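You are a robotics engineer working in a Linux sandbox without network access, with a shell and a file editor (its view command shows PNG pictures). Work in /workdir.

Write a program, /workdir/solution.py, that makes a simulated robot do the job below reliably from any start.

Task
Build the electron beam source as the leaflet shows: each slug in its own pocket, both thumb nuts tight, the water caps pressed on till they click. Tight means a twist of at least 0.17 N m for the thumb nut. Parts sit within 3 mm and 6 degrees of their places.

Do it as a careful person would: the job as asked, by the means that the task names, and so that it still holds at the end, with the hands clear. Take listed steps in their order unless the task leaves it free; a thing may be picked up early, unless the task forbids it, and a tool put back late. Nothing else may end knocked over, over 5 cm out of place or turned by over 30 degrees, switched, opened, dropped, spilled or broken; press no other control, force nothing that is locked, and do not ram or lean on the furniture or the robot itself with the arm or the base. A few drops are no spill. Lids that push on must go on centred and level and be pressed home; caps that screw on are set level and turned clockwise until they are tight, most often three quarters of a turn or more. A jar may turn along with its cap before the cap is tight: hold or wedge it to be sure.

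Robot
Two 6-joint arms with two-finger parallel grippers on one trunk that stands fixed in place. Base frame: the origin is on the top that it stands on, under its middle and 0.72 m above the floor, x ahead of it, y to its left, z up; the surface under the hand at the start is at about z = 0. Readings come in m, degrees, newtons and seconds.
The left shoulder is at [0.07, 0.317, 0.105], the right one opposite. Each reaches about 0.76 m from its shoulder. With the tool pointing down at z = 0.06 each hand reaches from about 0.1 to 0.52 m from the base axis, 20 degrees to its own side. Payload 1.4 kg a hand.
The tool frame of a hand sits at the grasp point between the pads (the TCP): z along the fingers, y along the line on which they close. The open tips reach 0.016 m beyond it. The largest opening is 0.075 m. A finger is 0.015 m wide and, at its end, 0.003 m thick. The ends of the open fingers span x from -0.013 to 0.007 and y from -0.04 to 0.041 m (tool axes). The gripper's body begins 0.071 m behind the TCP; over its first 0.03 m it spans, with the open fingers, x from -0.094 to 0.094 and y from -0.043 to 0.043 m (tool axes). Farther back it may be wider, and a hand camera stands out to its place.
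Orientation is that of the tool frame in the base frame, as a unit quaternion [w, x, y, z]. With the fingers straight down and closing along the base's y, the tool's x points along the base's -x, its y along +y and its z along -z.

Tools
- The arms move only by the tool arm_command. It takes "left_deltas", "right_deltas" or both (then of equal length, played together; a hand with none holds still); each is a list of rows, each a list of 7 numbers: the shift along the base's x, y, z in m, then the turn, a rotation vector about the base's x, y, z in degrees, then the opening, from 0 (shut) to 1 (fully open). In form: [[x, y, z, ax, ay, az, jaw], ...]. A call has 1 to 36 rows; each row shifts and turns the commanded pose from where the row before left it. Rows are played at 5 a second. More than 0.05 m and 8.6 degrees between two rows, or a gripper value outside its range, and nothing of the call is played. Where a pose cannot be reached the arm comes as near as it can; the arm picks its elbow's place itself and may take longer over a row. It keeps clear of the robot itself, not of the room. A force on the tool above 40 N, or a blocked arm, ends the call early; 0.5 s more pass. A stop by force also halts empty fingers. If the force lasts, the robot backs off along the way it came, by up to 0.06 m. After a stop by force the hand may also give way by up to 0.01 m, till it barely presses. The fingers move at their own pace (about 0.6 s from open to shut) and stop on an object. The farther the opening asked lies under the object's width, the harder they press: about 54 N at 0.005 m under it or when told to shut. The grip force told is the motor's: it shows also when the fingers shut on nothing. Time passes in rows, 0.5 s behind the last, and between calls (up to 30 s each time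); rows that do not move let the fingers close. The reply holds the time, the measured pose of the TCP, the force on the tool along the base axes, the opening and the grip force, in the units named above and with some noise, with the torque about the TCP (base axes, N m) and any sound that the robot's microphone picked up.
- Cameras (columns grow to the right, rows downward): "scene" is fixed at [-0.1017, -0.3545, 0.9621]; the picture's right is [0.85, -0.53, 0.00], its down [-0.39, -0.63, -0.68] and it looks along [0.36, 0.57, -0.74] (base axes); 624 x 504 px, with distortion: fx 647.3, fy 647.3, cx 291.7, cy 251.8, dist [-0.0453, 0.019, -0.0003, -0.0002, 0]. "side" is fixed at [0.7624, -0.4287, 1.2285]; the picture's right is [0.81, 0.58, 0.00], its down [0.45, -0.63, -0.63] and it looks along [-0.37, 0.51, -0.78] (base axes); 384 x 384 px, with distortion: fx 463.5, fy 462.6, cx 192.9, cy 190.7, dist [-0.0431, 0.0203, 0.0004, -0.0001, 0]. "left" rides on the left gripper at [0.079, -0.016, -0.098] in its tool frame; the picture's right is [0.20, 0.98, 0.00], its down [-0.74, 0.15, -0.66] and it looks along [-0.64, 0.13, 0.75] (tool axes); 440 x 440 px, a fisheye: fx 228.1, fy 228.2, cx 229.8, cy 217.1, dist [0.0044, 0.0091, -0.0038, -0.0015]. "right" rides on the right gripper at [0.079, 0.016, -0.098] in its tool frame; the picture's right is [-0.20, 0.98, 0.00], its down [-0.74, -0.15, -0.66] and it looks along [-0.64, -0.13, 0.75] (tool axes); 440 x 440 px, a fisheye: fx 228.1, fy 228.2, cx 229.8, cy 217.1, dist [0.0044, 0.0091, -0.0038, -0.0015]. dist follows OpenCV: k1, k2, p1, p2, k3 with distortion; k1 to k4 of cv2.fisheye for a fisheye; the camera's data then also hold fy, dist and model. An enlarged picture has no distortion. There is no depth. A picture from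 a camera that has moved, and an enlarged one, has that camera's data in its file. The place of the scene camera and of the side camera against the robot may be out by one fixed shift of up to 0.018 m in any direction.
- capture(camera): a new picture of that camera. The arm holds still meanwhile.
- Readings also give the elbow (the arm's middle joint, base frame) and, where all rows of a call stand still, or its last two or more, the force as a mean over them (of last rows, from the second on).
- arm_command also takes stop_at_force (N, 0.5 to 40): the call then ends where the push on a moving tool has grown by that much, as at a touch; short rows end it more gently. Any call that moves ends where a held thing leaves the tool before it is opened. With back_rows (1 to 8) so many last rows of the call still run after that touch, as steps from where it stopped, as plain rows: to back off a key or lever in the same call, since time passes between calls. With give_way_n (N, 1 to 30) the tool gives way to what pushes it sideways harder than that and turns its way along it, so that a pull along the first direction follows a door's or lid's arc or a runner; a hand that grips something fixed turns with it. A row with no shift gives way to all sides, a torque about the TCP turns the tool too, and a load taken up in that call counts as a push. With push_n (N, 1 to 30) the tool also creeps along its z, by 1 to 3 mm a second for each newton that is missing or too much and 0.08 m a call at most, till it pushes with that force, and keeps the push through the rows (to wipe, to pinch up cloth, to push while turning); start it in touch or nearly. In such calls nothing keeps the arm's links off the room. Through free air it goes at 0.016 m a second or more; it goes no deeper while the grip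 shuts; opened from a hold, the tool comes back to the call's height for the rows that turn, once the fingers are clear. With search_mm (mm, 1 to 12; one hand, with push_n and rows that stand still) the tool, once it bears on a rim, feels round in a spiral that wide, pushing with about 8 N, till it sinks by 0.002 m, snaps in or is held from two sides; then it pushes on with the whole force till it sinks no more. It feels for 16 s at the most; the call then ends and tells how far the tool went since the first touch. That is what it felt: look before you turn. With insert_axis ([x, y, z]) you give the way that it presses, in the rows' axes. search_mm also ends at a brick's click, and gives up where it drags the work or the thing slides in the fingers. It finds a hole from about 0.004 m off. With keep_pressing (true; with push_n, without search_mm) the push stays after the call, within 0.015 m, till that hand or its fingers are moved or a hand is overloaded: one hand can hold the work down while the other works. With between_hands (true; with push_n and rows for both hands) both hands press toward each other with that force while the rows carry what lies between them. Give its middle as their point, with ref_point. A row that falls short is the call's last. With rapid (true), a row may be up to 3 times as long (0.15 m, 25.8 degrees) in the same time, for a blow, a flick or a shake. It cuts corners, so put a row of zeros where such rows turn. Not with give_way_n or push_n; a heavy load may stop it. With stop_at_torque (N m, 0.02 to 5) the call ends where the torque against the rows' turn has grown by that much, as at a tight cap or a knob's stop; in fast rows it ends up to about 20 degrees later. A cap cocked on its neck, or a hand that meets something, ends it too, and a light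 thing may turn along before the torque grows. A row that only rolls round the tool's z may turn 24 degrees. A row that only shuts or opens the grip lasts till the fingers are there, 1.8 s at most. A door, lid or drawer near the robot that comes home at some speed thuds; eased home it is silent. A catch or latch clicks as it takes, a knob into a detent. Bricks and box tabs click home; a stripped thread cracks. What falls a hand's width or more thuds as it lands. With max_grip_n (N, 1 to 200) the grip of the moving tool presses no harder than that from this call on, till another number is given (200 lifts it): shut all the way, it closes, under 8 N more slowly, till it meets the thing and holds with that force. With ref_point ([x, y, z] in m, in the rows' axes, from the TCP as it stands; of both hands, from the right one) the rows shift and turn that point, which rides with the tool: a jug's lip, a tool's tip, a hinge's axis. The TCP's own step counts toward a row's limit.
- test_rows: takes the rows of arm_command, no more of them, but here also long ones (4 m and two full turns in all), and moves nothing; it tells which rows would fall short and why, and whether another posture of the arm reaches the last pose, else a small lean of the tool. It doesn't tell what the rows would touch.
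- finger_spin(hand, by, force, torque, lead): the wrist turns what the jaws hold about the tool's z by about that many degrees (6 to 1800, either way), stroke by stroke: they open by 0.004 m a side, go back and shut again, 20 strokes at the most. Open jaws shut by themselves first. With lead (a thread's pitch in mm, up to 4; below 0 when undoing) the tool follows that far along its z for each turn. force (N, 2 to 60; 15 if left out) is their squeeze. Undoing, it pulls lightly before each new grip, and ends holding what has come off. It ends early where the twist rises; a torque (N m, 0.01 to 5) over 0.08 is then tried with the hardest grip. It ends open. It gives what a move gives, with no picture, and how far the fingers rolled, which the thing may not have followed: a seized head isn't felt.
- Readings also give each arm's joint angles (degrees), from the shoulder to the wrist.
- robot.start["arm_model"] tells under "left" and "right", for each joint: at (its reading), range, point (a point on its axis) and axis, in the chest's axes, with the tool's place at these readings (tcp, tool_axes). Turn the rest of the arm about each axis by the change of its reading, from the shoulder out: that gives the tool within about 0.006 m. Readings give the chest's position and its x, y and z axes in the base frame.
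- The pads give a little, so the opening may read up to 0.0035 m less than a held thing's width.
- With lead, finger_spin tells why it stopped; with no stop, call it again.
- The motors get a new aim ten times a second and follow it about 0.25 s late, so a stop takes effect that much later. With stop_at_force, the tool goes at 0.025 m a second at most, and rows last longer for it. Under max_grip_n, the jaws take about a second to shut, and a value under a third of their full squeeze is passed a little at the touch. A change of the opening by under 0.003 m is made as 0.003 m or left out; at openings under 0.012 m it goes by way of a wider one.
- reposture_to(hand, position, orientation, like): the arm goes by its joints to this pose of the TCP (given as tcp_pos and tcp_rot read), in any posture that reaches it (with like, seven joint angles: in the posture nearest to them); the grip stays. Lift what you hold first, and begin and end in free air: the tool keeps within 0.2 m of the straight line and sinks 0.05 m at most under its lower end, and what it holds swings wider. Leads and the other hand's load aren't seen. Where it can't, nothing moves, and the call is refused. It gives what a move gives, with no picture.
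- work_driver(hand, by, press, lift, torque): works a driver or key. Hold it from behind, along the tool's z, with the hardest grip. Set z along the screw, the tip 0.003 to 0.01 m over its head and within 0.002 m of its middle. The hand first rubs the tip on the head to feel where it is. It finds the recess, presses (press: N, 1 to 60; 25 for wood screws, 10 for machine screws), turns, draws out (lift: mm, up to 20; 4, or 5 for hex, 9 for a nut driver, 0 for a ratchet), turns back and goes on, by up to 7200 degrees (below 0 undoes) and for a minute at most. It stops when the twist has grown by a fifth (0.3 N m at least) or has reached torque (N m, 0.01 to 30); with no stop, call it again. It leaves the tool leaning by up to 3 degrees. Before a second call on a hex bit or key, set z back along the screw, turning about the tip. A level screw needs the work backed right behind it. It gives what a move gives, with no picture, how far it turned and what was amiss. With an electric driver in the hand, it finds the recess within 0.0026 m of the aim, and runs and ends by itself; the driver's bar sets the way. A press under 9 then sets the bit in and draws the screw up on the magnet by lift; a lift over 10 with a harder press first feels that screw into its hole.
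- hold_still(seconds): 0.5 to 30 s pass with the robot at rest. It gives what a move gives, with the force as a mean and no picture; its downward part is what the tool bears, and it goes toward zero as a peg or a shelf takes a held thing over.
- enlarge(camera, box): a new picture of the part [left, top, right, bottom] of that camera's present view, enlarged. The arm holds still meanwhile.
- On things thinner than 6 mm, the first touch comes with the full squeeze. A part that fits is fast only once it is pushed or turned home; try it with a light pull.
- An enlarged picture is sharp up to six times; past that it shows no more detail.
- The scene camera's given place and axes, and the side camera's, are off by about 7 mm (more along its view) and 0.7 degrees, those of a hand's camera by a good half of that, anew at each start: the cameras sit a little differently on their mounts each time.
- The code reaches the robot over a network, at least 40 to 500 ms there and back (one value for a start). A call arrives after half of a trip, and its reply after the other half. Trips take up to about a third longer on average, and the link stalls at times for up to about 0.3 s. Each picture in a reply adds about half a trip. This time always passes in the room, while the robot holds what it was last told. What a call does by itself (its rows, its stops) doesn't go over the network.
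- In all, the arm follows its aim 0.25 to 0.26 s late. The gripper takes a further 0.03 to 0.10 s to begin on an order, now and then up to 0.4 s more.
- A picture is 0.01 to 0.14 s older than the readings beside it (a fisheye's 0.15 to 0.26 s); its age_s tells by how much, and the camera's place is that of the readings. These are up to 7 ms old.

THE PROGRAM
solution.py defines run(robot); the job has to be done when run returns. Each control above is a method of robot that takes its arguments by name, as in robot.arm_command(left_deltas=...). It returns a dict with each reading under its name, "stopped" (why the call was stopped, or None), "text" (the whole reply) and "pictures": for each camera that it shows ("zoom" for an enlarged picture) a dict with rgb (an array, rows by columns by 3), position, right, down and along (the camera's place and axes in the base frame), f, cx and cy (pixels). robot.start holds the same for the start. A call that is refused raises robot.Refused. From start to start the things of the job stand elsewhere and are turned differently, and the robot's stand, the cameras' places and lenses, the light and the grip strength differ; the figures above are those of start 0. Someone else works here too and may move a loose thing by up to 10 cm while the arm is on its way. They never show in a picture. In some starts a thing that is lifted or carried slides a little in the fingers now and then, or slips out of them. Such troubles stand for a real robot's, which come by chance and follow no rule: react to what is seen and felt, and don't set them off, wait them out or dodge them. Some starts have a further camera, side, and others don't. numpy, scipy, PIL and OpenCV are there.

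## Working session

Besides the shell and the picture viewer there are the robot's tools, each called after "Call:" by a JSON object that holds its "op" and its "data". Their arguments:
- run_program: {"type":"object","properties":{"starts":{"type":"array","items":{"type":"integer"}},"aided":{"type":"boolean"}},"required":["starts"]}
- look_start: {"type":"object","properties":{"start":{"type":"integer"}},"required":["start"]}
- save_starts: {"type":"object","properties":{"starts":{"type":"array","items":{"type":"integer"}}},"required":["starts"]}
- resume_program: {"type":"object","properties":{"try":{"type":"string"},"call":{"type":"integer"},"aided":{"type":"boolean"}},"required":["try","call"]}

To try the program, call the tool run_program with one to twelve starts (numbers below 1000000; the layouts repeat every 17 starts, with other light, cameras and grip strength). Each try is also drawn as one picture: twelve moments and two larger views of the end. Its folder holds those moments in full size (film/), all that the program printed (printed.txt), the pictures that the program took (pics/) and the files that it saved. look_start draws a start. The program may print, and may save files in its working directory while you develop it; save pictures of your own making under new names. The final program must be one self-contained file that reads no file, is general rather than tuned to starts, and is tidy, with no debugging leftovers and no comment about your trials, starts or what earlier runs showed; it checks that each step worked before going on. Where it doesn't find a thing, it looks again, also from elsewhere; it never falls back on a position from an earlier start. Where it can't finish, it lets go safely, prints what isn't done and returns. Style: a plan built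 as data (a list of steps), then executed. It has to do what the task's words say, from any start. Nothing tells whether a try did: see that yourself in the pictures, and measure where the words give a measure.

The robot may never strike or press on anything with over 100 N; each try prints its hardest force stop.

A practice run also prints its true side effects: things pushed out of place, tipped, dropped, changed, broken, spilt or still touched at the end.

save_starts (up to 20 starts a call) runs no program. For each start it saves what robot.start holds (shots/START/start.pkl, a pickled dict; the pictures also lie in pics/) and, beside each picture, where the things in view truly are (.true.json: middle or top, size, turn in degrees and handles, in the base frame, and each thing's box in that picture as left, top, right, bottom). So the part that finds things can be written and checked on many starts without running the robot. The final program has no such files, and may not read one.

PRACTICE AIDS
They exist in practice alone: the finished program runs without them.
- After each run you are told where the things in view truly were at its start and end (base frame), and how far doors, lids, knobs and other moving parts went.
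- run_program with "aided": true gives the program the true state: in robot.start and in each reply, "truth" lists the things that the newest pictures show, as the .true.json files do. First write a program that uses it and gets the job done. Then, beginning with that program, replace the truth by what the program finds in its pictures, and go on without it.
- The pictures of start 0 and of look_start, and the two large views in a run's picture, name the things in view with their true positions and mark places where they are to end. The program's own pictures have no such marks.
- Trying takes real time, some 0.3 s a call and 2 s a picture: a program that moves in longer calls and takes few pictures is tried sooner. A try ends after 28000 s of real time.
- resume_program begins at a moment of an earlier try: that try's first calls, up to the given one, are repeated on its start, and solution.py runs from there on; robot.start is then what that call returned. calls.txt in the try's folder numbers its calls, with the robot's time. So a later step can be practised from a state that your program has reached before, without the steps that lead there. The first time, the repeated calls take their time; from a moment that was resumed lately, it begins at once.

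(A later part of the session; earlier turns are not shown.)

```bash
cd /workdir; grep -l leant runs/040*/log.txt; grep -n -i "TEXT" runs/040_start113/log.txt | grep -i -v "push on\|grown" | cut -c1-260 | head; echo; grep -n -B4 -A3 "held up" runs/040_start122/log.txt | cut -c1-260; echo; cat dev/lg.py; sed -n '/^class Kind/,$p' src/b_models.py
```

```text
356:[914 t1391] TEXT {'the left tool went since the first touch': [0.0003, 0.0, -0.0027], 'heard': 'snap'} the left tool went since the first touch: [0.0003, 0.0, -0.0027] | heard: snap | stops so far: 1, the hardest at 49 N
379:[957 t1463] TEXT {'heard': 'snap'} heard: snap | stops so far: 1, the hardest at 49 N

230-[496 t722] STATE 12 496
231-[496 t722] LEG insulator left cost 22 hold 20 from [121.  120.5   0. ] to [-93. -26.  12.] j [-31.  41.  71.  51. -13. -40.] [-65.  31.  85.  42.   1.   3.]
232-[499 t734]  fit confirm INSULATOR 0.91 w0.89 sh1.00 e132 [-2.3 -0.1 -1.  -0.2 -0.   1. ] at [118.7 120.4  -1. ]
233-[501 t737]  fit confirm INSULATOR 0.92 w0.89 sh1.00 e132 [-0.4 -2.1 -0.5 -0.1 -0.1 -0.3] at [118.7 118.3  -0.5]
234:[510 t747] PRINT Trouble: the left hand is held up by something
235-[510 t747] STATE recover 510
236-[513 t753] LEG insulator left cost 23 hold 20 from [118.7 118.3  -0.1] to [-93. -26.  12.] j [-30.  45.  63.  62. -20. -70.] [-65.  31.  85.  42.   1.   3.]
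237-[515 t756]  fit confirm INSULATOR 0.92 w0.89 sh1.00 e133 [ 0.8  2.3 -0.9 -0.1  0.3 -0.5] at [119.5 120.6  -1. ]

import sys,re
run,a,b=sys.argv[1],int(sys.argv[2]),int(sys.argv[3]); skip=sys.argv[4:] 
for l in open(f'/workdir/runs/{run}/log.txt'):
    m=re.match(r'\[(\d+) t\d+\] +(.*)',l)
    if m and a<=int(m[1])<=b and "TEXT {'stopped" not in l and not any(s in l for s in skip):
        print(m[1],re.sub(r' +',' ',re.sub(r'; the commanded.*|stopped in |arm_command |: the force on the tool changed by as much as was asked','',m[2]))[:190])
class Kind:
    """A sort of part. Its frame lies under its middle; the fingers take it across its y."""
    name: str
    shape: Shape
    width: float           # between the fingers
    tips: float            # how high over its foot the fingertips stay
    colours: tuple = ()    # bare metal has none of its own
    repeat: int = 0        # the turn about its z after which it looks the same; 0 if it is round
    spins: tuple = (0,)    # the turns about its z at which the fingers may take it
    grip_x: float = 0.0    # where along it they take hold
    lies: float = 90.0     # the tilt at which it lies on its side, if it is round
    tumbles: tuple = ()    # otherwise: the turn that stands it on end, then those that lay it down
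    lying_grip_x: float = 0.0  # where along it the fingers take hold then
    two_ended: bool = False    # its ends differ, but only a close look tells which is which

    def span(self, hold):
        """Its width between the fingers, for a pose of the tool in its frame."""
        return self.shape.high[2] if abs(hold[2, 1]) > 0.7 else self.width

    def grounded(self, poses):
        """The poses, raised or lowered till it just touches the bench."""
        return shift(z=-moved(poses, self.shape.points)[..., 2].min(-1)) @ poses

    def resting(self, turn):
        """Its pose on the bench when it has been turned over like that."""
        return self.grounded(turn @ shift(*-self.shape.middle))

    def falls(self):
        """The poses in which it may rest on the bench if it is not upright."""
        turns = self.tumbles if self.repeat else (('y', self.lies), ('y', 180))
        return [self.resting(rot(*turn)) for turn in turns]

    def settled(self, pose):
        """The pose in which it comes to rest on the bench when it is let go in this one."""
        if self.repeat:
            return pose
        lean = min((0, self.lies, 180), key=lambda lean: abs(lean - tilt(pose)))
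        return shift(*Thing(self.shape, pose).middle[:2]) @ rot('z', heading(pose[:, 2])) @ self.resting(rot('y', lean))

    def both_ways(self, pose):
        """The pose, and the one that fills the same room end for end."""
        return pose, pose @ shift(z=self.shape.high[2]) @ rot('y', 180)


KINDS = {kind.name: kind for kind in (
    Kind('liner', LINER, 37, 11.0, ('black',), lies=75.3),
    Kind('slug', SLUG, 22, 16.0, ('green', 'yellow', 'orange', 'white')),
    Kind('cross', CROSS, 14, 34.0, repeat=90, spins=(0, 15, 30, 45, 60, 75)),
    Kind('pole piece', POLE, 8, 36.0, repeat=360, spins=(0, 180), grip_x=-6.0,
         tumbles=(('y', 90), ('x', 90), ('x', -90)), lying_grip_x=-33.0),
    Kind('insulator', INSULATOR, 16, 5.0, ('white',)),
    Kind('emitter', EMITTER, 22, 3.0, repeat=180, tumbles=(('y', 90), ('x', 90), ('y', 180)), two_ended=True),
    Kind('nut', NUT, 25, 3.5, ('yellow',), two_ended=True),
    Kind('cap', CAP, 17.5, 8.0, ('red', 'blue'), two_ended=True))}
RACK_OF_POLES = Kind('pole piece', FULL_RACK, 0, 0, repeat=180)
HUES = {'red': 0, 'orange': 20, 'yellow': 50, 'green': 130, 'blue': 225}


def colour_among(colours, hue, saturation, brightness):
    """The name of the colour, if it is one of those given."""
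    if 'black' in colours:
        return 'black' if brightness < 0.35 else None
    if saturation < 0.33:
        return 'white' if 'white' in colours and brightness > 0.3 else None
    miss, name = min([(abs((hue - HUES[name] + 180) % 360 - 180), name) for name in colours if name in HUES], default=(180, None))
    return name if miss < 35 and (name != 'blue' or saturation > 0.5) else None


class Part(Thing):
    """One of the kit's parts, where it was last seen."""

    def __init__(self, kind, pose, colour):
        super().__init__(kind.shape, pose)
        self.kind, self.colour, self.seated = kind, colour, False
        self.ends_known = not kind.two_ended or tilt(pose) < 45
        self.name = f'{colour} {kind.name}' if len(kind.colours) > 1 else kind.name
        self.points = kind.shape.points[::1 + len(kind.shape.points) // 70]


# -------------------------------------------------------------------------------------- the bench

def on_leaflet(y, up, behind=0.0):
    return 0.5 * up + behind, y, 5 + 0.866 * up


def easel(half_width, pitch=None):
    """A board that leans back by 30 degrees, with its stand."""
    sides = (-half_width, half_width)
    return [Hull([on_leaflet(y, up, behind) for y in sides for up in (-5, 300) for behind in (0.5, 4)], pitch),
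            Hull([(x, y - 50 * np.sign(y), z) for y in sides for x, z in ((4, 0), (190, 0), (190, 5), (110, 185))], None)]


LEAFLET = Shape(*easel(210), Lines(
    [on_leaflet(y, up) for y, up, _ in loop([-210, 210], [0, 300], 0)],
    *[[on_leaflet(200, up), on_leaflet(-200, up)] for up in (8, 94.5, 182, 269)],
    *[[on_leaflet(y, low), on_leaflet(y, high)] for y, low, high in
      ((200, 8, 269), (100, 8, 269), (0, 94.5, 269), (-100, 94.5, 269), (-200, 8, 269), (-50, 8, 94.5))], pitch=8))
LEAFLET_ZONE = Thing(Shape(*easel(600)), shift(180))
BENCH = (-395.0, 330.0), (-445.0, 440.0)
SURROUNDINGS = [Thing(Shape(body), shift()) for body in (
    block([-1200, 600], [505, 900], [-100, 1200], None),
    Lathe([(0, 1200), (30, 1200), (30, -100)], 122, 473, None),
    block([-66, 57], [-612, -456], [0, 22], None),
    block([-115, 45], [-1000, -675], [0, 145], None))] + [Thing(Shape(*easel(300)), shift(200, -770))]
UNKNOWN_PARTS = Thing(Shape(block(*BENCH, [0, 72], None)), shift())


# -------------------------------------------------------------------------------------- the robot

TRUNK = Shape(Lathe([(0, 60), (51, 60), (51, 0)], pitch=None), block([-36, 36], [-30, 30], [50, 105], None),
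              Hull([(x - 0.358 * up, y, 100 + up) for x, y, up in grid([-22, 22], [-20, 20], [0, 600])], None))
PEDESTAL = Shape(block([-37, 37], [-101, 101], [0, 8], None), Lathe([(0, 150), (48, 150), (48, 0)], pitch=None))
PEDESTAL_ZONE = Shape(block([-42, 42], [-114, 114], [0, 61], None), Lathe([(0, 160), (63, 160), (63, 0)], pitch=None))
DOWN = np.diag([-1.0, 1.0, -1.0, 1.0])
LIMITS = {'left': np.array([[-168, -80, 30, -86.5, -80, -115], [145, 114, 168, 86.5, 80, 115]]),
          'right': np.array([[-145, -80, 30, -86.5, -80, -115], [168, 114, 168, 86.5, 80, 115]])}
STROKE = 75.0
FINGERTIP = 17.0

# Outlines of the left hand's fingers as its camera sees them: x, outward from the pad, z.
FINGER_OUTLINES = {
    -1: [(-53.0, 1.9, -34.6), (-11.9, -0.6, 11.6), (1.7, -0.2, 18.7), (3.6, 2.2, 18.1), (4.1, 7.2, -11.0), (4.2, 25.4, -55.0)],
    1: [(-50.2, 2.7, -33.8), (-8.3, 0.7, 15.3), (2.0, 1.7, 18.4), (4.4, 3.4, 17.0), (4.3, 8.5, -10.7), (4.5, 24.5, -49.5)]}
# Sections through a finger: z, from x, to x, thickness.
FINGER_SECTIONS = [(FINGERTIP, -7, 5.5, 3), (12, -13, 6, 4), (6, -18, 6, 5), (-1, -24, 6, 6), (-10, -32, 6, 8),
                   (-20, -41, 6, 12), (-32, -53, 6, 17), (-45, -72, 6, 23), (-58, -92, 6, 27)]


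@lru_cache(maxsize=None)
def hand_shape(side, width):
    """The gripper at an opening, for what it hides and with the edges of its fingers."""
    mirror = 1 if side == 'left' else -1
    pieces = [block([-92, 9], [-72, 72], [-92, -60], None), Lathe([(0, -60), (32, -60), (32, -200)], -44, 0, None)]
    for finger, outline in FINGER_OUTLINES.items():
        pieces.append(Lines([(x, mirror * finger * (width / 2 + y), z) for x, y, z in outline], pitch=1.2))
        for sections in (FINGER_SECTIONS[:5], FINGER_SECTIONS[4:]):
            pieces.append(Hull([(x, finger * (width / 2 + y), z + 1) for z, *xs, thickness in sections
                                for x in xs for y in (-0.5, thickness + 1)], None))
    return Shape(*pieces)


@lru_cache(maxsize=None)
def hand_balls(side, width):
    """Rows of x, y, z and radius in the tool frame."""
    rows = []
    for z, back, front, thickness in FINGER_SECTIONS:
        radius = thickness / 2
        for x in np.linspace(back + radius, front - radius, 5):
            rows += [(x, finger * (width / 2 + radius), min(z, FINGERTIP - radius), radius) for finger in (-1, 1)]
    rows += [(x, y, -81, 20) for x in (-76, -44, -10) for y in (-32, 0, 32)]
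    rows += [(x, y, -70, 16) for x in (-80, -44, -8) for y in (width / 2 + 20, -width / 2 - 20)]
    rows += [(-44, 0, -115, 38), (-44, 0, -150, 38), (-74, 0, -104, 22)]
    lens = np.array([86, -16 if side == 'left' else 16, -107])
    rows += [(*lens, 24)] + [(*(lens + share * ([-44, 0, -125] - lens)), 12) for share in (0.25, 0.4, 0.55, 0.7)]
    return np.array(rows, float)


# Balls round the links: index of the link's frame, x, y, z, radius.
LINK_BALLS = np.array([(0, 0, 0, z, 42) for z in (60, 110, 160)] + [
    (0, 0, 0, 215, 52), (0, 0, 0, 264, 56), (1, -50, 0, 15, 56), (1, -58, 0, 65, 50), (1, -60, 0, 115, 38),
    (1, -60, 0, 160, 38), (1, -60, 0, 205, 40), (1, -60, 0, 245, 48),
    (2, 0, 0, -74, 45), (2, 45, 0, -74, 45), (2, 25, 0, -30, 42)], float)
```

View /workdir/runs/040_start114/film.png

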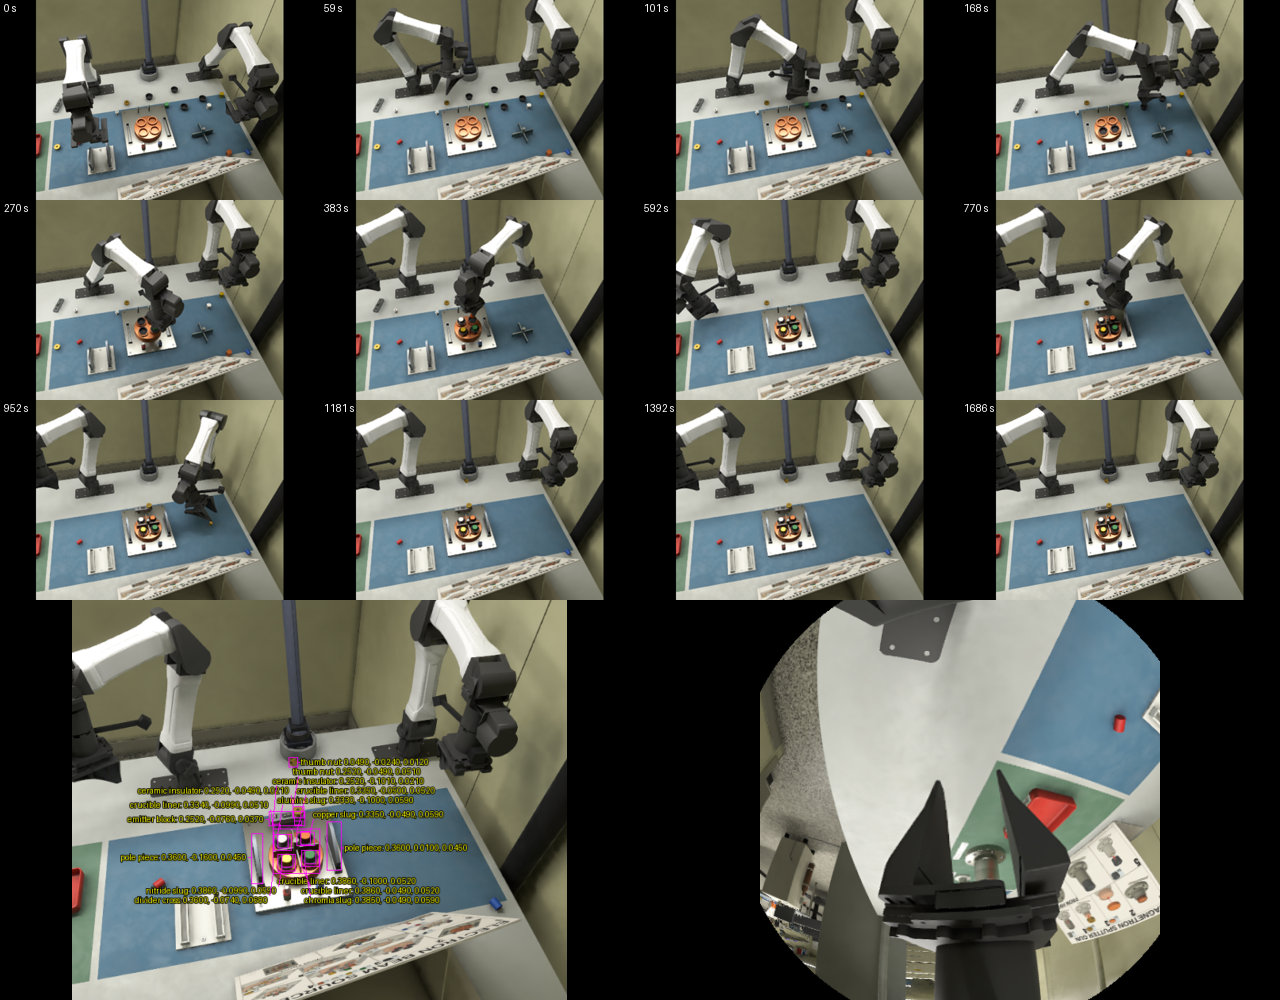

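```bash
cd /workdir; cat src/e_cell.py; cat dev/off.py
```

```text
# ------------------------------------------------------------------------------------------- cell

CELL_HEIGHT = 8.0    # the bench is searched in cells, each a point this high over it


class Post:
    """A camera that stands in the room."""

    def __init__(self, cell, camera, lens):
        self.cell, self.camera, self.lens, self.eye = cell, camera, lens, lens[:3, 3]
        self.tiles = [np.r_[corner, corner + 1] * np.tile(camera.size / 3, 2) for corner in grid(*[np.linspace(0, 2, 9)] * 2)]

    def screens(self):
        return [arm.body() for arm in self.cell.arms] + self.cell.screens()

    def view(self, box):
        return View(self.camera.enlarge(box), self.lens, self.screens())

    def look_at(self, points, margin=5):
        return self.view(self.camera.box(self.lens, points, margin))

    def coverage(self, points):
        """Which of the points each tile would show."""
        pixels, tiles = self.camera.pixels(self.lens, points), np.array(self.tiles)[:, None]
        clear = ~np.any([screen.hides(points, self.eye) for screen in self.screens()], axis=0)
        clear &= 3 * self.camera.f / norm(points - self.eye, axis=1) > 1.0
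        return clear & ((pixels > tiles[..., :2] + 12) & (pixels < tiles[..., 2:] - 12)).all(-1)


def find_plate(camera):
    """The plate's pose in the robot's frame as a camera has it, or None."""
    whole = View(camera.enlarge(np.r_[0, 0, camera.size]), camera.reading)
    spots = grid(np.arange(100, 650, 5), np.arange(-550, 550, 5), [0])
    for turns in ([0], [-12, -6, 6, 12]):
        for _, start in best_poses(whole, PLATE, shift(), turns, spots, 4, 5, 200):
            found = fit(PLATE, start, spread(8, 8, 10, 0.7, 0.7, 2), whole)
            if found.score > 0.45:
                close = View(camera.enlarge(camera.box(camera.reading, moved(found.pose, PLATE_MARKS), 8)), camera.reading)
                found = fit(PLATE, found.pose, spread(3, 3, 5, 0.7, 0.7, 1), close)
                if found.score > 0.45:
                    return found.pose
    return None


def leaflet_in(view):
    """The leaflet's pose, or None. Only poses that face the camera count: edge-on it would match any line."""
    spots, options = grid(np.arange(150, 420, 4), np.arange(-380, 380, 5), [0]), []
    for turn in np.arange(-24, 25, 3):
        middle, face = moved(rot('z', turn), [on_leaflet(0, 150), (-0.866, 0, 0.5)])
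        facing = spots[unit(view.eye - spots - middle) @ face > 0.4]
        options += best_poses(view, LEAFLET, shift(), [turn], facing, 3, 1, 150) if len(facing) else []
    starts = [start for _, start in sorted(options, key=lambda option: -option[0])[:3]]
    found = max((fit(LEAFLET, start, spread(6, 6, 2, 0.5, 0.5, 2), view) for start in starts), key=Fit.merit, default=None)
    if found and found.merit() > 0.57 and found.share > 0.5:
        return shift(*found.pose[:2, 3]) @ rot('z', heading(found.pose[:, 0]))
    return None


def rests(kind, disturbed):
    """The poses in which a part may be found, each with the turn after which it looks the same."""
    falls = kind.falls() if disturbed or kind.shape is CAP else []
    if kind.repeat:
        return [(shift(), kind.repeat)] + [(pose, 360) for pose in falls]
    return [(shift(), 0), *zip(falls, (360, 0) if kind.shape is LINER else (180,))]


def sightings(view, kinds, cells, disturbed):
    """Parts of these kinds that seem to rest in the cells, the likeliest first."""
    found = []
    for kind in kinds:
        size = norm(kind.shape.high[:2])
        pitch = 5.0 if size > 35 else 10 / 3
        spots = (cells[:, None] + grid(*[np.arange(pitch / 2 - 5, 5, pitch)] * 2, [-CELL_HEIGHT])).reshape(-1, 3)
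        for rest, repeat in rests(kind, disturbed):
            turns = np.arange(0, repeat or 1, 7.5 if size > 35 else 20)
            starts = best_poses(view, kind.shape, rest, turns, spots, pitch / 2.5, 4, 50 + 50 * (size > 70))
            found += [examine(view, kind, start) for score, start in starts if score > 0.3]
    return sorted((pair for pair in found if pair[0] > 0.5), key=lambda pair: -pair[0])


def examine(view, kind, start):
    """How well a part of this kind fits near a resting pose, and that part."""
    if kind.two_ended:    # till a close look tells, its top is taken to face the camera
        start = max(kind.both_ways(start), key=lambda pose: (view.eye - pose[:3, 3]) @ pose[:3, 2])
    found = fit(kind.shape, start, spread_at(start, 3, 0.5, 0.5, 8), view)
    colour = colour_of(view, kind, found.pose)
    if found.share < 0.4 or (kind.colours and not colour):
        return 0.0, None
    doubts = 0.1 * (1 - found.share) + 5 * max(abs(found.swell) - 0.03, 0)
    return (found.score + found.weakest) / 2 - doubts, Part(kind, slid(start, found.pose), colour)


def slid(rest, pose):
    """A resting pose, shifted and turned along the bench toward another pose."""
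    return stepped(rest, step_between(rest, pose) * [1, 1, 0, 0, 0, 1])


def colour_of(view, kind, pose, but=None):
    middle, edges = Thing(kind.shape, pose).middle, view.edges_of(kind.shape, pose, but)[0]
    points = middle + 0.7 * (moved(pose, edges[:, :3]) - middle)
    return colour_among(kind.colours, *view.colour(points)) if len(points) else None


class Cell:
    """The bench, what stands on it, and the arms and cameras round it."""

    def __init__(self, robot, kit):
        self.robot, self.kit, self.parts, self.posts, self.racks = robot, Counter(kit), [], [], []
        self.plate, self.leaflet, self.surveyed, self.stand = Thing(PLATE, shift()), LEAFLET_ZONE, False, None
        self.attempt, self.shunned = None, []    # arm and tool pose: now meant, and where things went wrong
        self.refuted, self.sounds = [], ''       # parts that were not there on a closer look; what was heard
        self.arms = [Arm(self, side) for side in ('left', 'right')]

    def other(self, arm):
        return self.arms[arm is self.arms[0]]

    @property
    def trunk(self):
        return Thing(TRUNK, shift(*np.mean([arm.errors[arm.FOOT] for arm in self.arms], axis=0)) @ self.stand)

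    def screens(self):
        """What may hide something from a camera."""
        fixed = [self.plate, self.trunk] + [Thing(PEDESTAL, arm.foot()) for arm in self.arms]
        return fixed + [self.leaflet] * (self.leaflet is not LEAFLET_ZONE) + self.racks + self.parts

    def obstacles(self, arm, but=None, parked=False):
        other = self.other(arm)
        fixed = [self.plate, self.leaflet, self.trunk, Thing(PEDESTAL_ZONE, other.foot())] + self.racks
        loose = [part for part in self.parts if part not in (arm.load, but)] + [UNKNOWN_PARTS] * (not self.surveyed)
        return fixed + SURROUNDINGS + loose + [other.body(other.parking if parked else None)]

    # Getting to know the place

    def place_cameras(self):
        """Finds the plate, and by it where the robot and the room's cameras stand."""
        for name in ('scene', 'side'):
            if name in self.robot.start['pictures']:
                camera = Camera(self.robot, name)
                plate = find_plate(camera)
                if plate is not None:
                    self.posts.append(Post(self, camera, inv(plate) @ camera.reading))
                    if self.stand is None:
                        self.stand = inv(shift(*plate[:2, 3]) @ rot('z', heading(plate[:, 0])))
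        if self.stand is None:
            for arm in self.arms:
                arm.draw_in()
            raise Trouble('the base plate is not in sight')

    def calibrate(self, arm):
        """Sights the plate from postures that tell the most about the arm's errors."""
        mounted = arm.find_mount()
        count, stations = int(arm.look_at_plate()), arm.stations(6000)
        distances = norm(arm.frames(stations)[3][:, :3, 3], axis=1)
        stations = stations[(arm.in_view(stations, PLATE_MARKS).mean(1) > 0.6) & (distances < distances.min() + 300)]
        for _ in range(14):
            if count >= 6 and mounted:
                return
            k = arm.visit(stations, arm.doubt(stations) - 0.01 * norm(stations - arm.joints, axis=1))
            stations = stations[norm(stations - stations[k], axis=1) > 15]
            mounted = mounted or arm.find_mount()
            count += arm.look_at_plate()
        raise Trouble(f'the {arm.side} hand camera does not make out the plate and the fingers')

    def find_leaflet(self, arm):
        """Until it is found, the arms keep off all places where it might stand."""
        marks = moved(shift(220), [on_leaflet(y, up) for y, up in grid(np.arange(-250, 251, 50), [0, 100, 200])])
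        stations = arm.stations()
        for _ in range(2):
            if self.leaflet is LEAFLET_ZONE:
                k = arm.visit(stations, arm.in_view(stations, marks).mean(1) - 0.001 * norm(stations - arm.joints, axis=1))
                pose = leaflet_in(arm.look_at(marks[arm.in_view(stations[k], marks)], 20))
                self.leaflet = LEAFLET_ZONE if pose is None else Thing(LEAFLET, pose)
                stations = stations[norm(stations - stations[k], axis=1) > 40]

    def park(self, arm):
        """Folds an arm away, toward its own side as far as there is room."""
        if arm.parking is None:
            swing, out = grid(np.arange(-20, 61, 10), [160, 200, 240]).T
            stations = posture(swing if arm.side == 'left' else -swing, out, 150, -5, 0, 0)
            arm.parking = stations[arm.visit(stations, swing - out / 4)]
        elif not arm.parked:
            arm.travel(arm.parking)

    def call(self, arm):
        """Makes room for an arm."""
        self.park(self.other(arm))
        return arm

    # Finding the parts

    def missing(self):
        return self.kit - Counter(part.name for part in self.parts)

    def detect(self, viewer, box, cells, least):
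        """Adds the missing parts that show in a picture; tells which of the cells it showed."""
        view = viewer.view(box)
        shown = view.sees(cells) & (view.f / norm(cells - view.eye, axis=1) > 0.9)
        if shown.any():
            busy = cells[shown][view.busy(cells[shown])]
            kinds = [kind for kind in KINDS.values() if any(name.endswith(kind.name) for name in self.missing())]
            kinds = [RACK_OF_POLES if kind.shape is POLE and not self.racks else kind for kind in kinds]
            for _, part in sightings(view, kinds, busy, self.surveyed) if len(busy) else []:
                if part.name in self.missing() and self.may_be(part):
                    score, part = examine(viewer.look_at(part.corners), part.kind, part.pose)
                    if score > least and part.name in self.missing():
                        self.add(part)
        pixels = view.project(cells)
        return shown & ((pixels > 25) & (pixels < view.size - 25)).all(1)

    def may_be(self, part):
        """Whether there is room for a part where it seems to be, and it was not looked for there in vain."""
        skin = moved(part.pose, part.points)
        points, slack = np.vstack([skin, part.middle + 0.6 * (skin - part.middle)]), np.repeat([-4.0, 0.0], len(skin))
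        return (all(thing.gaps(points, slack, 5).min() > 0 for thing in self.screens())
                and all(other.name != part.name or norm(other.middle - part.middle) > 6 for other in self.refuted))

    def add(self, part):
        if part.kind is RACK_OF_POLES:
            self.racks.append(Thing(RACK, part.pose))
            self.parts += [Part(KINDS[part.name], part.pose @ slot, None) for slot in RACK_SLOTS]
        else:
            part.ends_known &= not (part.kind.two_ended and self.surveyed)
            self.parts.append(part)

    def lose(self, part):
        """Notes that a part is not where it was thought to be."""
        self.parts.remove(part)
        self.refuted.append(part)

    def search(self, names):
        """Looks over the bench till none of the named parts is missing, beginning where they were lost."""
        cells = grid(np.arange(*BENCH[0], 10), np.arange(*BENCH[1], 10), [CELL_HEIGHT])
        cells[PLATE.distance(cells) < 0, 2] += 12 * self.surveyed
        cells = cells[(PLATE.distance(cells) > 3) & (self.leaflet.gaps(cells, np.zeros(len(cells)), 9) > 3)]
        lost = [part.middle[:2] for part in self.refuted if part.name in names][-3:]
        near = np.any([norm(cells[:, :2] - place, axis=1) < 140 for place in lost], axis=0)
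        if near.any():
            self.comb(names, cells[near], 6)
        self.comb(names, cells, 40)
        if set(names) & set(self.missing()):
            self.refuted = []

    def comb(self, names, cells, turns):
        """Looks at the cells, each time with the camera that sees the most of those still open."""
        odds = np.ones(len(cells))
        for arm, box in [(arm, box) for arm in self.arms for box in arm.tiles if not arm.parked]:
            if set(names) & set(self.missing()):
                odds = np.where(self.detect(arm, box, cells, 0.68), 0.05 * odds, odds)
        for turn in range(turns):
            if not set(names) & set(self.missing()):
                return
            least = 0.67 - 0.003 * turn
            options = [(shown @ odds, post, box, shown) for post in self.posts for shown, box in zip(post.coverage(cells), post.tiles)]
            merit, post, box, shown = max(options, key=lambda option: option[0], default=(0, None, None, None))
            if merit > 0.04 * odds.sum():
                odds = np.where(self.detect(post, box, cells, least) | shown, 0.05 * odds, odds)
            else:
                arm, meant = self.go_and_see(cells, odds)
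                shown = np.any([self.detect(arm, box, cells, least) for box in arm.tiles], axis=0)
                odds = odds * np.where(shown, 0.05, np.where(meant, 0.4, 1))

    def go_and_see(self, cells, odds):
        """Takes a hand camera to where it sees the most of what is still open."""
        def seen(arm, joints, points):
            eyes = (arm.frames(joints)[3] @ arm.mount)[..., None, :3, 3]
            return arm.in_view(joints, points) & (norm(points - eyes, axis=-1) < 450)

        options = []
        for arm in self.arms:
            stations = arm.stations(900)
            stations = stations[arm.clearance(stations, self.obstacles(arm, parked=True), floor=FLOOR) > 22]
            merits = seen(arm, stations, cells[::7]) @ odds[::7] * (1 - 0.001 * norm(stations - arm.joints, axis=1))
            options.append((merits.max(), arm, stations, merits))
        _, arm, stations, merits = max(options, key=lambda option: option[0])
        return arm, seen(arm, stations[self.call(arm).visit(stations, merits)], cells)

    def go_close(self, part, merit=lambda eyes: 0.0):
        """Takes a hand camera to where it has a clear, close view of a part."""
        options = []
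        for arm in self.arms:
            stations = arm.stations(6000)
            stations = stations[arm.in_view(stations, [part.middle])[:, 0] & (norm(stations - arm.joints, axis=1) > 25)]
            eyes = (arm.frames(stations)[3] @ arm.mount)[:, :3, 3]
            merits = merit(eyes) - norm(eyes - part.middle, axis=1) - 0.1 * norm(stations - arm.joints, axis=1)
            best = np.argsort(-merits)[:60]
            best = best[arm.clearance(stations[best], self.obstacles(arm, parked=True), floor=FLOOR) > 22] if len(best) else best
            for k in best:
                merits[k] -= 300 * any(screen.hides(part.middle[None], eyes[k])[0] for screen in self.screens() if screen is not part)
            options += [(merits[best].max(), arm, stations[best], merits[best])] if len(best) else []
        if not options:
            raise Trouble(f'no hand can get a view of the {part.name}')
        _, arm, stations, merits = max(options, key=lambda option: option[0])
        self.call(arm).visit(stations, merits)
        return arm

    def shows(self, arm, part):
        """Whether a hand camera sees a part about where it was; if so, notes where exactly."""
        view = arm.look_at(part.corners, 14)
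        found = arm.sight(view, part, spread_at(part.pose, 4, 0.25, 0.3, 6), 0.6, tries=6)
        beyond_doubt = len(part.kind.colours) < 2 and found.merit() > 0.75
        there = (found.weakest > 0.45 and found.share > 0.3
                 and (beyond_doubt or colour_of(view, part.kind, found.pose, part) == part.colour))
        part.pose = found.pose if there else part.pose
        return there

    def confirm(self, arm, part):
        """Makes sure that a part is still there; if it does not show, it is looked at from elsewhere."""
        if self.shows(arm, part):
            return
        arm.rise_clear()
        if self.shows(self.go_close(part), part):
            raise Trouble(f'the {part.name} does not show well from over it')
        self.lose(part)
        raise Trouble(f'the {part.name} is not where it was')

    def tell_ends(self, part):
        """Finds which way round a part is, by a close look at one of its ends."""
        arm = self.go_close(part, lambda eyes: -1000 * (np.abs(unit(eyes - part.middle) @ part.pose[:3, 2]) < 0.5))
        view = arm.look_at(part.corners, 14)
        fits = [(fit(part.shape, pose, spread_at(pose, 4, 1.5, 0.5, 6), view, part, 4), pose) for pose in part.kind.both_ways(part.pose)]
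        found, rest = max(fits, key=lambda pair: pair[0].evidence)
        part.pose = slid(rest, found.pose) if found.weakest > 0.45 else part.pose
        self.confirm(arm, part)
        part.ends_known = found.weakest > 0.45
        if not part.ends_known:
            raise Trouble(f'the ends of the {part.name} cannot be told apart')
from dv import *
import io,builtins
def offline(run,n):
    class R: Refused=KeyError
    S=pickle.load(open(f'/workdir/runs/{run}/state_{n}.pkl','rb')); r=R(); r.start=S['start']; cell=Cell(r,KIT)
    cell.stand=S['stand']; cell.posts=[Post(cell,Camera(r,n),l) for n,l in S['posts']]; cell.racks=[Thing(RACK,p) for p in S['racks']]; cell.leaflet=Thing(LEAFLET,S['leaflet']); cell.surveyed=True
    for k,pose,name,seated,known in S['parts']:
        p=Part(KINDS[k],pose,name.split()[0] if len(KINDS[k].colours)>1 else (KINDS[k].colours or [None])[0]); p.seated,p.ends_known=seated,known; cell.parts.append(p)
    for a,d in zip(cell.arms,S['arms']):
        vars(a).update(d); a.load=None if d['load'] is None else cell.parts[d['load']]
    return cell
```

```bash
cd /workdir; python dev/lg.py 040_start114 760 990 | cut -c1-150 | head -70; python dev/lg.py 040_start113 895 916 | cut -c1-220
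```

```text
775 PRINT Trouble: no nut is found
775 STATE recover 775
881 PRINT Trouble: no nut is found
881 STATE recover 881
897 fit detect NUT 0.43 w0.33 sh1.00 e-23 [-2.1 -6.6 -0.5 0.7 2.1 -0.7] at [-296.2 44.1 12.1]
898 fit detect NUT 0.36 w0.33 sh1.00 e-50 [1. 4. 0.4 0.2 0.5 2.1] at [-297.5 40.9 12.9]
987 PRINT Trouble: no nut is found
987 PRINT gave up at 16 place the nut at x -93, y -26 mm on the plate
898 TAKE blue cap 16.6 54.2
900 fit look_at_plate PLATE 0.63 w0.56 sh0.23 e76 [-1.1 -0.6 -2.1 0. 0. -0.2] at [-1.1 -0.6 -2.1]
901 fit inspect_load CAP 0.94 w0.90 sh0.65 e58 [ 0.4 0.4 -0. 0.5 0.2 -0. ] at [98.3 35.7 74.3]
905 fit look_at_plate PLATE 0.60 w0.54 sh0.21 e49 [ 0.5 -0.3 -0.4 -0. -0.1 0.1] at [ 0.5 -0.3 -0.4]
906 fit inspect_load CAP 0.93 w0.91 sh0.62 e49 [ 0.2 -0.2 0.1 -0.3 -0.3 -0.1] at [100.2 34.7 60.5]
912 STOP row 4 (left hand)
913 STOP row 3 (left hand)
913 LOWER blue cap 14.7 0.0
914 STOP row 5 (left hand): the force on the tool passed its limit at 49 N (the readings are from after the 
914 TEXT {'the left tool went since the first touch': [0.0003, 0.0, -0.0027], 'heard': 'snap'} the left tool went since the first touch: [0.0003, 0.0, -0.0027] | heard: snap | stops so far: 1, t
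914 FEEL_IN blue cap -0.6
```

```bash
cd /workdir; cat dev/sf.py; cat dev/dv.py | head -30; sed -n 1,200p src/c_vision.py
```

```text
from dv import *
L=loadfits(sys.argv[1]); a,b=int(sys.argv[2]),int(sys.argv[3]); showfits([d for d in L if a<=d['n']<=b and (len(sys.argv)<5 or d['who'] in sys.argv[4:] or d['shape'] in sys.argv[4:])][:16])
from core import *
import pickle,json,time,sys,os
np.set_printoptions(linewidth=200,suppress=True,precision=2)
def camera_of(p,O=(0,0,0)): return frame(p['right'],p['down'],p['along'],np.array(p['position'])*1000-O)
def draw(view,shape,pose,s=1.5,im=None,col=(0,255,0),gamma=.75):
    if im is None: im=cv2.resize((255*(view.rgb[...,::-1]/255.)**gamma).astype(np.uint8),None,fx=s,fy=s,interpolation=cv2.INTER_CUBIC)
    if shape is None: return im
    e,_=view.edges_of(shape,pose)
    for a in (view.project(moved(pose,e[:,:3]))+.5)*s-.5:
        cv2.circle(im,(int(a[0]*16),int(a[1]*16)),10,col,-1,cv2.LINE_AA,4)
    return im
def sheet(ims,n=3,name='a'):
    h=max(i.shape[0] for i in ims); w=max(i.shape[1] for i in ims)
    ims=[cv2.copyMakeBorder(i,0,h-i.shape[0],0,w-i.shape[1],0) for i in ims]
    while len(ims)%n: ims.append(ims[0]*0)
    cv2.imwrite(f'/workdir/pics/{name}.png',np.vstack([np.hstack(ims[i:i+n]) for i in range(0,len(ims),n)]))
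def bundle(build,par,items,free,widths=(2,2,1.5,1.5,1,1,.8,.8),psig=2.0,offset=False):
    """items: [views,pose,prior,start,arg]"""
    par=dict(par); p0=dict(par); n=len(free)+2; off=np.zeros(2)
    for w in widths:
        H=np.zeros((n+6*len(items),)*2); b=np.zeros(len(H)); sc=[]
        for i,k in enumerate(free): H[i,i]+=1/psig**2; b[i]+=(p0[k]-par[k])/psig**2
        H[n-2,n-2]+=1 if offset else 1e9; H[n-1,n-1]+=1 if offset else 1e9
        cache={}
        for j,it in enumerate(items):
            views,pose,prior,start,arg=it; ix=np.r_[np.arange(n),n+6*j+np.arange(6)]
            for v in views:
                a=v.arg if hasattr(v,'arg') else arg
                if a not in cache: cache[a]=[build(par,a)]+[build({**par,k:par[k]+1e-3},a) for k in free]
                S=cache[a]; eye=moved(inv(pose),[v.eye])[0]
# ----------------------------------------------------------------------------------------- vision

class Fit(NamedTuple):
    """How a shape's edges lie on those of a picture."""
    pose: np.ndarray
    cover: np.ndarray        # the covariance of the pose's twist
    score: float = 0.0       # how well the edges match
    weakest: float = 0.0     # the same for those of the direction that matches worst
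    share: float = 0.0       # how many of them are in sight
    swell: float = 0.0       # how much larger than its shape the thing looks
    evidence: float = 0.0    # how many more of its edge points show than are missing

    def merit(self):
        return 0.7 * self.score + 0.3 * self.weakest


class View:
    """An enlarged picture, the pose of its camera and the things that may stand in its way."""

    def __init__(self, picture, camera, screens=()):
        self.rgb, self.f = np.asarray(picture['rgb']), picture['f']
        self.centre = np.array([picture['cx'], picture['cy']]) - 0.4
        self.size = np.array(self.rgb.shape[1::-1])
        self.camera, self.screens = camera, list(screens)
        self.tones = 100 * np.sqrt(self.rgb.astype(np.float32) / 255 + 0.02)
        self.cache = {}

    @property
    def eye(self):
        return self.camera[:3, 3]

    def project(self, points):
        local = moved(inv(self.camera), points)
        return self.f * local[..., :2] / np.maximum(local[..., 2:], 1e-3) + self.centre

    def sees(self, points, but=None):
        pixels = self.project(points)
        seen = ((pixels > 2) & (pixels < self.size - 3)).all(1)
        for screen in self.screens:
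            if screen is not but and seen.any():
                seen[seen] = ~screen.hides(points[seen], self.eye)
        return seen

    def field(self, blur, soft):
        """Squared gradients, at twice their angle, in units of the picture's grain (soft: under 1)."""
        level = int(round(2 * np.log2(max(blur, 0.8) / 0.8)))
        if (level, soft) not in self.cache:
            if soft:
                field = self.field(blur, False)
                field = field / (1 + norm(field, axis=2, keepdims=True))
            else:
                sigma = 0.8 * 2 ** (level / 2)
                smooth = cv2.GaussianBlur(self.tones, (0, 0), sigma)
                gx, gy = (cv2.Sobel(smooth, -1, i, 1 - i, scale=sigma / 6.4) for i in (1, 0))
                field = np.dstack([(gx * gx - gy * gy).sum(2), (2 * gx * gy).sum(2)])
                field /= np.clip(6 * np.percentile(norm(field[::3, ::3], axis=2), 35), 0.3, 2.5) * sigma ** 0.5
            self.cache[level, soft] = field
        return self.cache[level, soft]

    def across(self, pixels, normals, blur, soft=False):
        """How strongly edges with these normals show at these pixels."""
        flat = pixels.reshape(len(pixels), -1, 2).astype(np.float32)
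        found = np.vstack([cv2.remap(self.field(blur, soft), flat[i:i + 30000], None, cv2.INTER_LINEAR)
                           for i in range(0, len(flat), 30000)]).reshape(pixels.shape)
        nx, ny = normals[..., 0], normals[..., 1]
        return found[..., 0] * (nx * nx - ny * ny) + found[..., 1] * 2 * nx * ny

    def sweep(self, edges, spots, tolerance):
        """How well the edges show when they are shifted to each of the spots."""
        turn = self.camera[:3, :3].astype(np.float32)
        spots, ways = (spots - self.eye).astype(np.float32) @ turn, edges[:, 3:6].astype(np.float32) @ turn
        x, y, z = (spots[:, k, None] + edges[:, :3].astype(np.float32) @ turn[:, k] for k in range(3))
        z = np.maximum(z, 1)
        x, y = x / z, y / z
        nx, ny = ways[:, 1] - y * ways[:, 2], x * ways[:, 2] - ways[:, 0]
        pixels = np.stack([x, y], -1) * np.float32(self.f) + self.centre.astype(np.float32)
        blur = tolerance * self.f / np.median(norm(spots[::17], axis=1))
        return (self.across(pixels, np.stack([nx, ny], -1), blur, True) / (nx * nx + ny * ny + 1e-6)).mean(1)

    def normals(self, points, directions):
        along = unit(self.project(points + 0.2 * directions) - self.project(points))
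        return along[..., ::-1] * [1, -1]

    def trace(self, pose, edges):
        """Pixels and normals of edge points, and how the pixels move with a twist of the pose."""
        points = moved(pose, edges[:, :3])
        pixels = self.project(points)
        rates = np.stack([(self.project(points + 0.01 * pose[:3, k]) - pixels) / 0.01 for k in range(3)], -1)
        rates = np.concatenate([rates, np.radians(np.cross(edges[:, None, :3], rates))], -1)
        return pixels, self.normals(points, edges[:, 3:6] @ pose[:3, :3].T), rates

    def edges_of(self, shape, pose, but=None):
        """The edges in sight, and their share of those that face the camera."""
        edges = shape.edges(moved(inv(pose), [self.eye])[0])
        seen = self.sees(moved(pose, edges[:, :3] + 3 * edges[:, 6:]), but)
        return edges[seen], seen.sum() / max(len(seen), 1)

    def peaks(self, pixels, normals, width):
        """Offsets and strengths of the edges met along each normal."""
        stride = max(0.75, width / 3)
        offsets = stride * np.arange(-9, 10)
        profile = np.sqrt(self.across(pixels[:, None] + offsets[:, None] * normals[:, None],
                                      normals[:, None], 0.8 * stride).clip(0))
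        a, b, c = profile[:, :-2], profile[:, 1:-1], profile[:, 2:]
        strength = (b >= a) * (b > c) * (b > 0.7) * b * b / (1.5 + b * b)
        return offsets[1:-1] + stride * np.clip(0.5 * (a - c) / np.minimum(a - 2 * b + c, -1e-6), -1, 1), strength

    def colour(self, points):
        """Hue (degrees), saturation and brightness at the points."""
        pixels = self.project(points).round().clip(0, self.size - 1).astype(int)
        middling = np.median(self.rgb[pixels[:, 1], pixels[:, 0]], axis=0).astype(np.float32) / 255
        return cv2.cvtColor(middling[None, None], cv2.COLOR_RGB2HSV)[0, 0]

    def busy(self, points):
        """Whether there are edges within about 10 mm of the points."""
        scale, pixels = self.f / np.median(norm(points - self.eye, axis=1)), self.project(points).astype(int)
        edges = cv2.blur(norm(self.field(1.2 * scale, True), axis=2), (int(20 * scale),) * 2)
        return edges[pixels[:, 1], pixels[:, 0]] > 0.12


def best_cells(scores, places, apart, count):
    """Indices of the highest scores, no two of them closer together than apart."""
    scores, chosen = scores.copy(), []
    while len(chosen) < count and len(scores) and scores.max() > -np.inf:
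        chosen.append(int(scores.argmax()))
        scores[norm(places - places[chosen[-1]], axis=1) < apart] = -np.inf
    return chosen


def refine(shape, start, prior, view, pose, width, but):
    """Draws the shape's edges onto those of the picture, from width pixels off down to under one.

    Blur makes things look a little larger or smaller than they are, so the size is fitted too.
    """
    scale = view.f / norm(Thing(shape, pose).middle - view.eye)
    weight, state = np.zeros((7, 7)), np.zeros(7)
    weight[:6, :6], weight[6, 6] = inv(prior), (shape.high[:2].max() / (0.03 + 0.25 / scale)) ** 2
    widths = np.geomspace(max(width, 1.5), 0.7, 4 + int(2 * np.log2(max(width, 1))))
    for k, width in enumerate(widths):
        if k in (0, len(widths) - 2):
            edges, share = view.edges_of(shape, pose, but)
            if len(edges) < 12:
                return Fit(start, prior)
        pixels, normals, rates = view.trace(pose, edges)
        rates = np.einsum('ni,nij->nj', normals, rates)
        rates = np.c_[rates, (rates[:, :3] * (edges[:, :3] - shape.middle)).sum(1)]
        offsets, strength = view.peaks(pixels, normals, width)
        slack = np.hypot(width, 0.12 * view.f / norm(moved(pose, edges[:, :3]) - view.eye, axis=1))[:, None]
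        trust = min(1.0, 60 / len(rates)) / (0.5 * slack[:, 0]) ** 2
        before, state[:6] = np.r_[untwist(inv(start) @ pose), 0], 0
        for _ in range(3):
            misses = (offsets - (rates @ state)[:, None]) / slack
            belief = strength * np.exp(-0.5 * misses ** 2)
            belief /= belief.sum(1, keepdims=True) + 0.15
            information = weight + rates.T @ (rates * (trust * belief.sum(1))[:, None])
            state = np.linalg.solve(information, rates.T @ (trust * (belief * offsets).sum(1)) - weight @ before)
        pose = pose @ twist(state)
    matches = (strength * np.exp(-0.25 * misses ** 2)).max(1)
    by_direction = np.linalg.eigvals(np.linalg.solve(normals.T @ normals + 1e-3 * np.eye(2), normals.T * matches @ normals))
    return Fit(pose, inv(information)[:6, :6], matches.mean(), by_direction.real.min(), share, state[6], (2 * matches - 1).sum())


def fit(shape, start, prior, view, but=None, tries=2):
    """The pose near start at which the shape fits the view best; prior is the twist's covariance."""
    edges, _ = view.edges_of(shape, start, but)
    if len(edges) < 8:
        return Fit(start, prior)
    pixels, normals, rates = view.trace(start, edges[::1 + len(edges) // 300])
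    drift = rates.mean(0)
    cover = drift @ prior @ drift.T + np.eye(2)
    reach = 3 * np.sqrt(np.linalg.eigvalsh(cover).max())
    gain = prior @ drift.T @ inv(cover)
    warp = np.sqrt(np.einsum('nij,jk,nik->n', rates, prior - gain @ drift @ prior, rates).mean())
    stride = max(1.0, reach / 16, warp / 3)
    shifts = grid(*[np.arange(-np.ceil(reach / stride), np.ceil(reach / stride) + 1) * stride] * 2)
    odds = np.einsum('ni,ij,nj->n', shifts, inv(cover), shifts)
    shifts, odds = shifts[odds < 12], odds[odds < 12]
    scores = view.across(shifts[:, None] + pixels, normals, 0.8 * stride, soft=True).mean(1) - 0.003 * odds
    fits = [refine(shape, start, prior, view, start @ twist(gain @ shifts[k]), max(1.5 * stride, warp), but)
            for k in best_cells(scores, shifts, 3 * stride, tries)]
    misfit = [untwist(inv(start) @ found.pose) for found in fits]
    return fits[int(np.argmax([f.merit() - 0.002 * v @ inv(prior) @ v for f, v in zip(fits, misfit)]))]


def turned_edges(shape, pose, eye, count):
    """Some of the edges that the eye sees, from the point on the bench under the pose."""
    edges = shape.edges(moved(inv(pose), [eye])[0])
    edges = edges[np.linspace(0, len(edges) - 1, min(count, len(edges))).astype(int)]
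    return np.c_[moved(pose, edges[:, :3]) - pose[:3, 3] * [1, 1, 0], edges[:, 3:6] @ pose[:3, :3].T]


def best_poses(view, shape, rest, turns, spots, tolerance, count, points=50):
    """Scores and poses at which the shape, resting so and turned by any of the turns, may show."""
    poses = rot('z', turns) @ rest
    middle = shift(*spots[:, :2].mean(0))
    scores = np.array([view.sweep(turned_edges(shape, middle @ pose, view.eye, points), spots, tolerance) for pose in poses])
    poses[:, :2, 3] = 0
    return [(scores[:, k].max(), shift(*spots[k]) @ poses[scores[:, k].argmax()])
            for k in best_cells(scores.max(0), spots, 15, count)]
```

```bash
cd /workdir/dev; python sf.py 040_start114 890 900; python lg.py 040_start114 600 775 | cut -c1-150 | tail -22
```

```text
614 PRINT LOST nut [-165.9 -70.6 43.8]
614 STATE recover 614
621 fit detect NUT 0.80 w0.77 sh1.00 e83 [ 0. -0. -0. 0.1 0.1 0.4] at [-188.1 -52.6 12.6]
624 fit tell_ends NUT 0.54 w0.53 sh1.00 e17 [ 0.2 -4.1 2.2 -0.4 -0.3 0. ] at [-187.9 -56.7 14.7]
624 fit tell_ends NUT 0.90 w0.86 sh1.00 e106 [ 2.1 -6.4 2.3 -0.4 -0.3 0.1] at [-177.7 -69. 14.9]
625 fit confirm NUT 0.90 w0.85 sh1.00 e105 [ 0. -0.5 1.8 -0.5 -0.2 0.1] at [-177.7 -69.5 14.4]
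625 LEG nut left cost 78 hold 79 from [-178.2 -68. 12.7] to [ 39.6 294.6 12.6] j [-78. 40. 70. 55. 6. 30.] [-14. 13. 111. 46. 10. 61.]
627 fit confirm NUT 0.90 w0.86 sh1.00 e107 [-0.7 -0.2 1.1 -0.2 -0. -0.1] at [-178.9 -68.2 13.8]
629 fit confirm NUT 0.91 w0.87 sh1.00 e107 [ 0.9 -0.1 1.4 -0.2 0. 0.2] at [-178.1 -67.8 14.2]
634 TAKE nut 23.6 59.3
636 fit inspect_load NUT 0.99 w0.98 sh0.67 e85 [-0.3 0.5 1.1 0.1 -0.1 -0.1] at [ 38.6 294.4 69.6]
643 LOWER nut -0.9 -0.5
647 fit confirm NUT 0.90 w0.86 sh1.00 e105 [-0.7 -0.3 -0.1 0.2 -0.2 -0.1] at [ 38.8 294.3 12.5]
647 LEG nut left cost 66 hold 52 from [ 38.7 294.1 12.6] to [-205. -10. 1.7] j [-43. 13. 130. 32. 39. -90.] [-81. 7. 127. 4. 5. 7.]
649 fit confirm NUT 0.89 w0.73 sh1.00 e119 [ 0.1 -1.2 0.6 0. -0.1 0. ] at [ 38.9 292.9 13.1]
651 fit confirm NUT 0.90 w0.79 sh1.00 e120 [-0.6 -0.1 0.1 0.1 -0.1 0. ] at [ 37.9 292.8 12.7]
656 STOP row 5 (left hand): the held thing left the tool
656 PRINT Trouble: the left arm did not get there: row 5 (left hand): the held thing left the tool
656 PRINT LOST nut [ 38.6 292. 63. ]
656 STATE recover 656
775 PRINT Trouble: no nut is found
775 STATE recover 775
```

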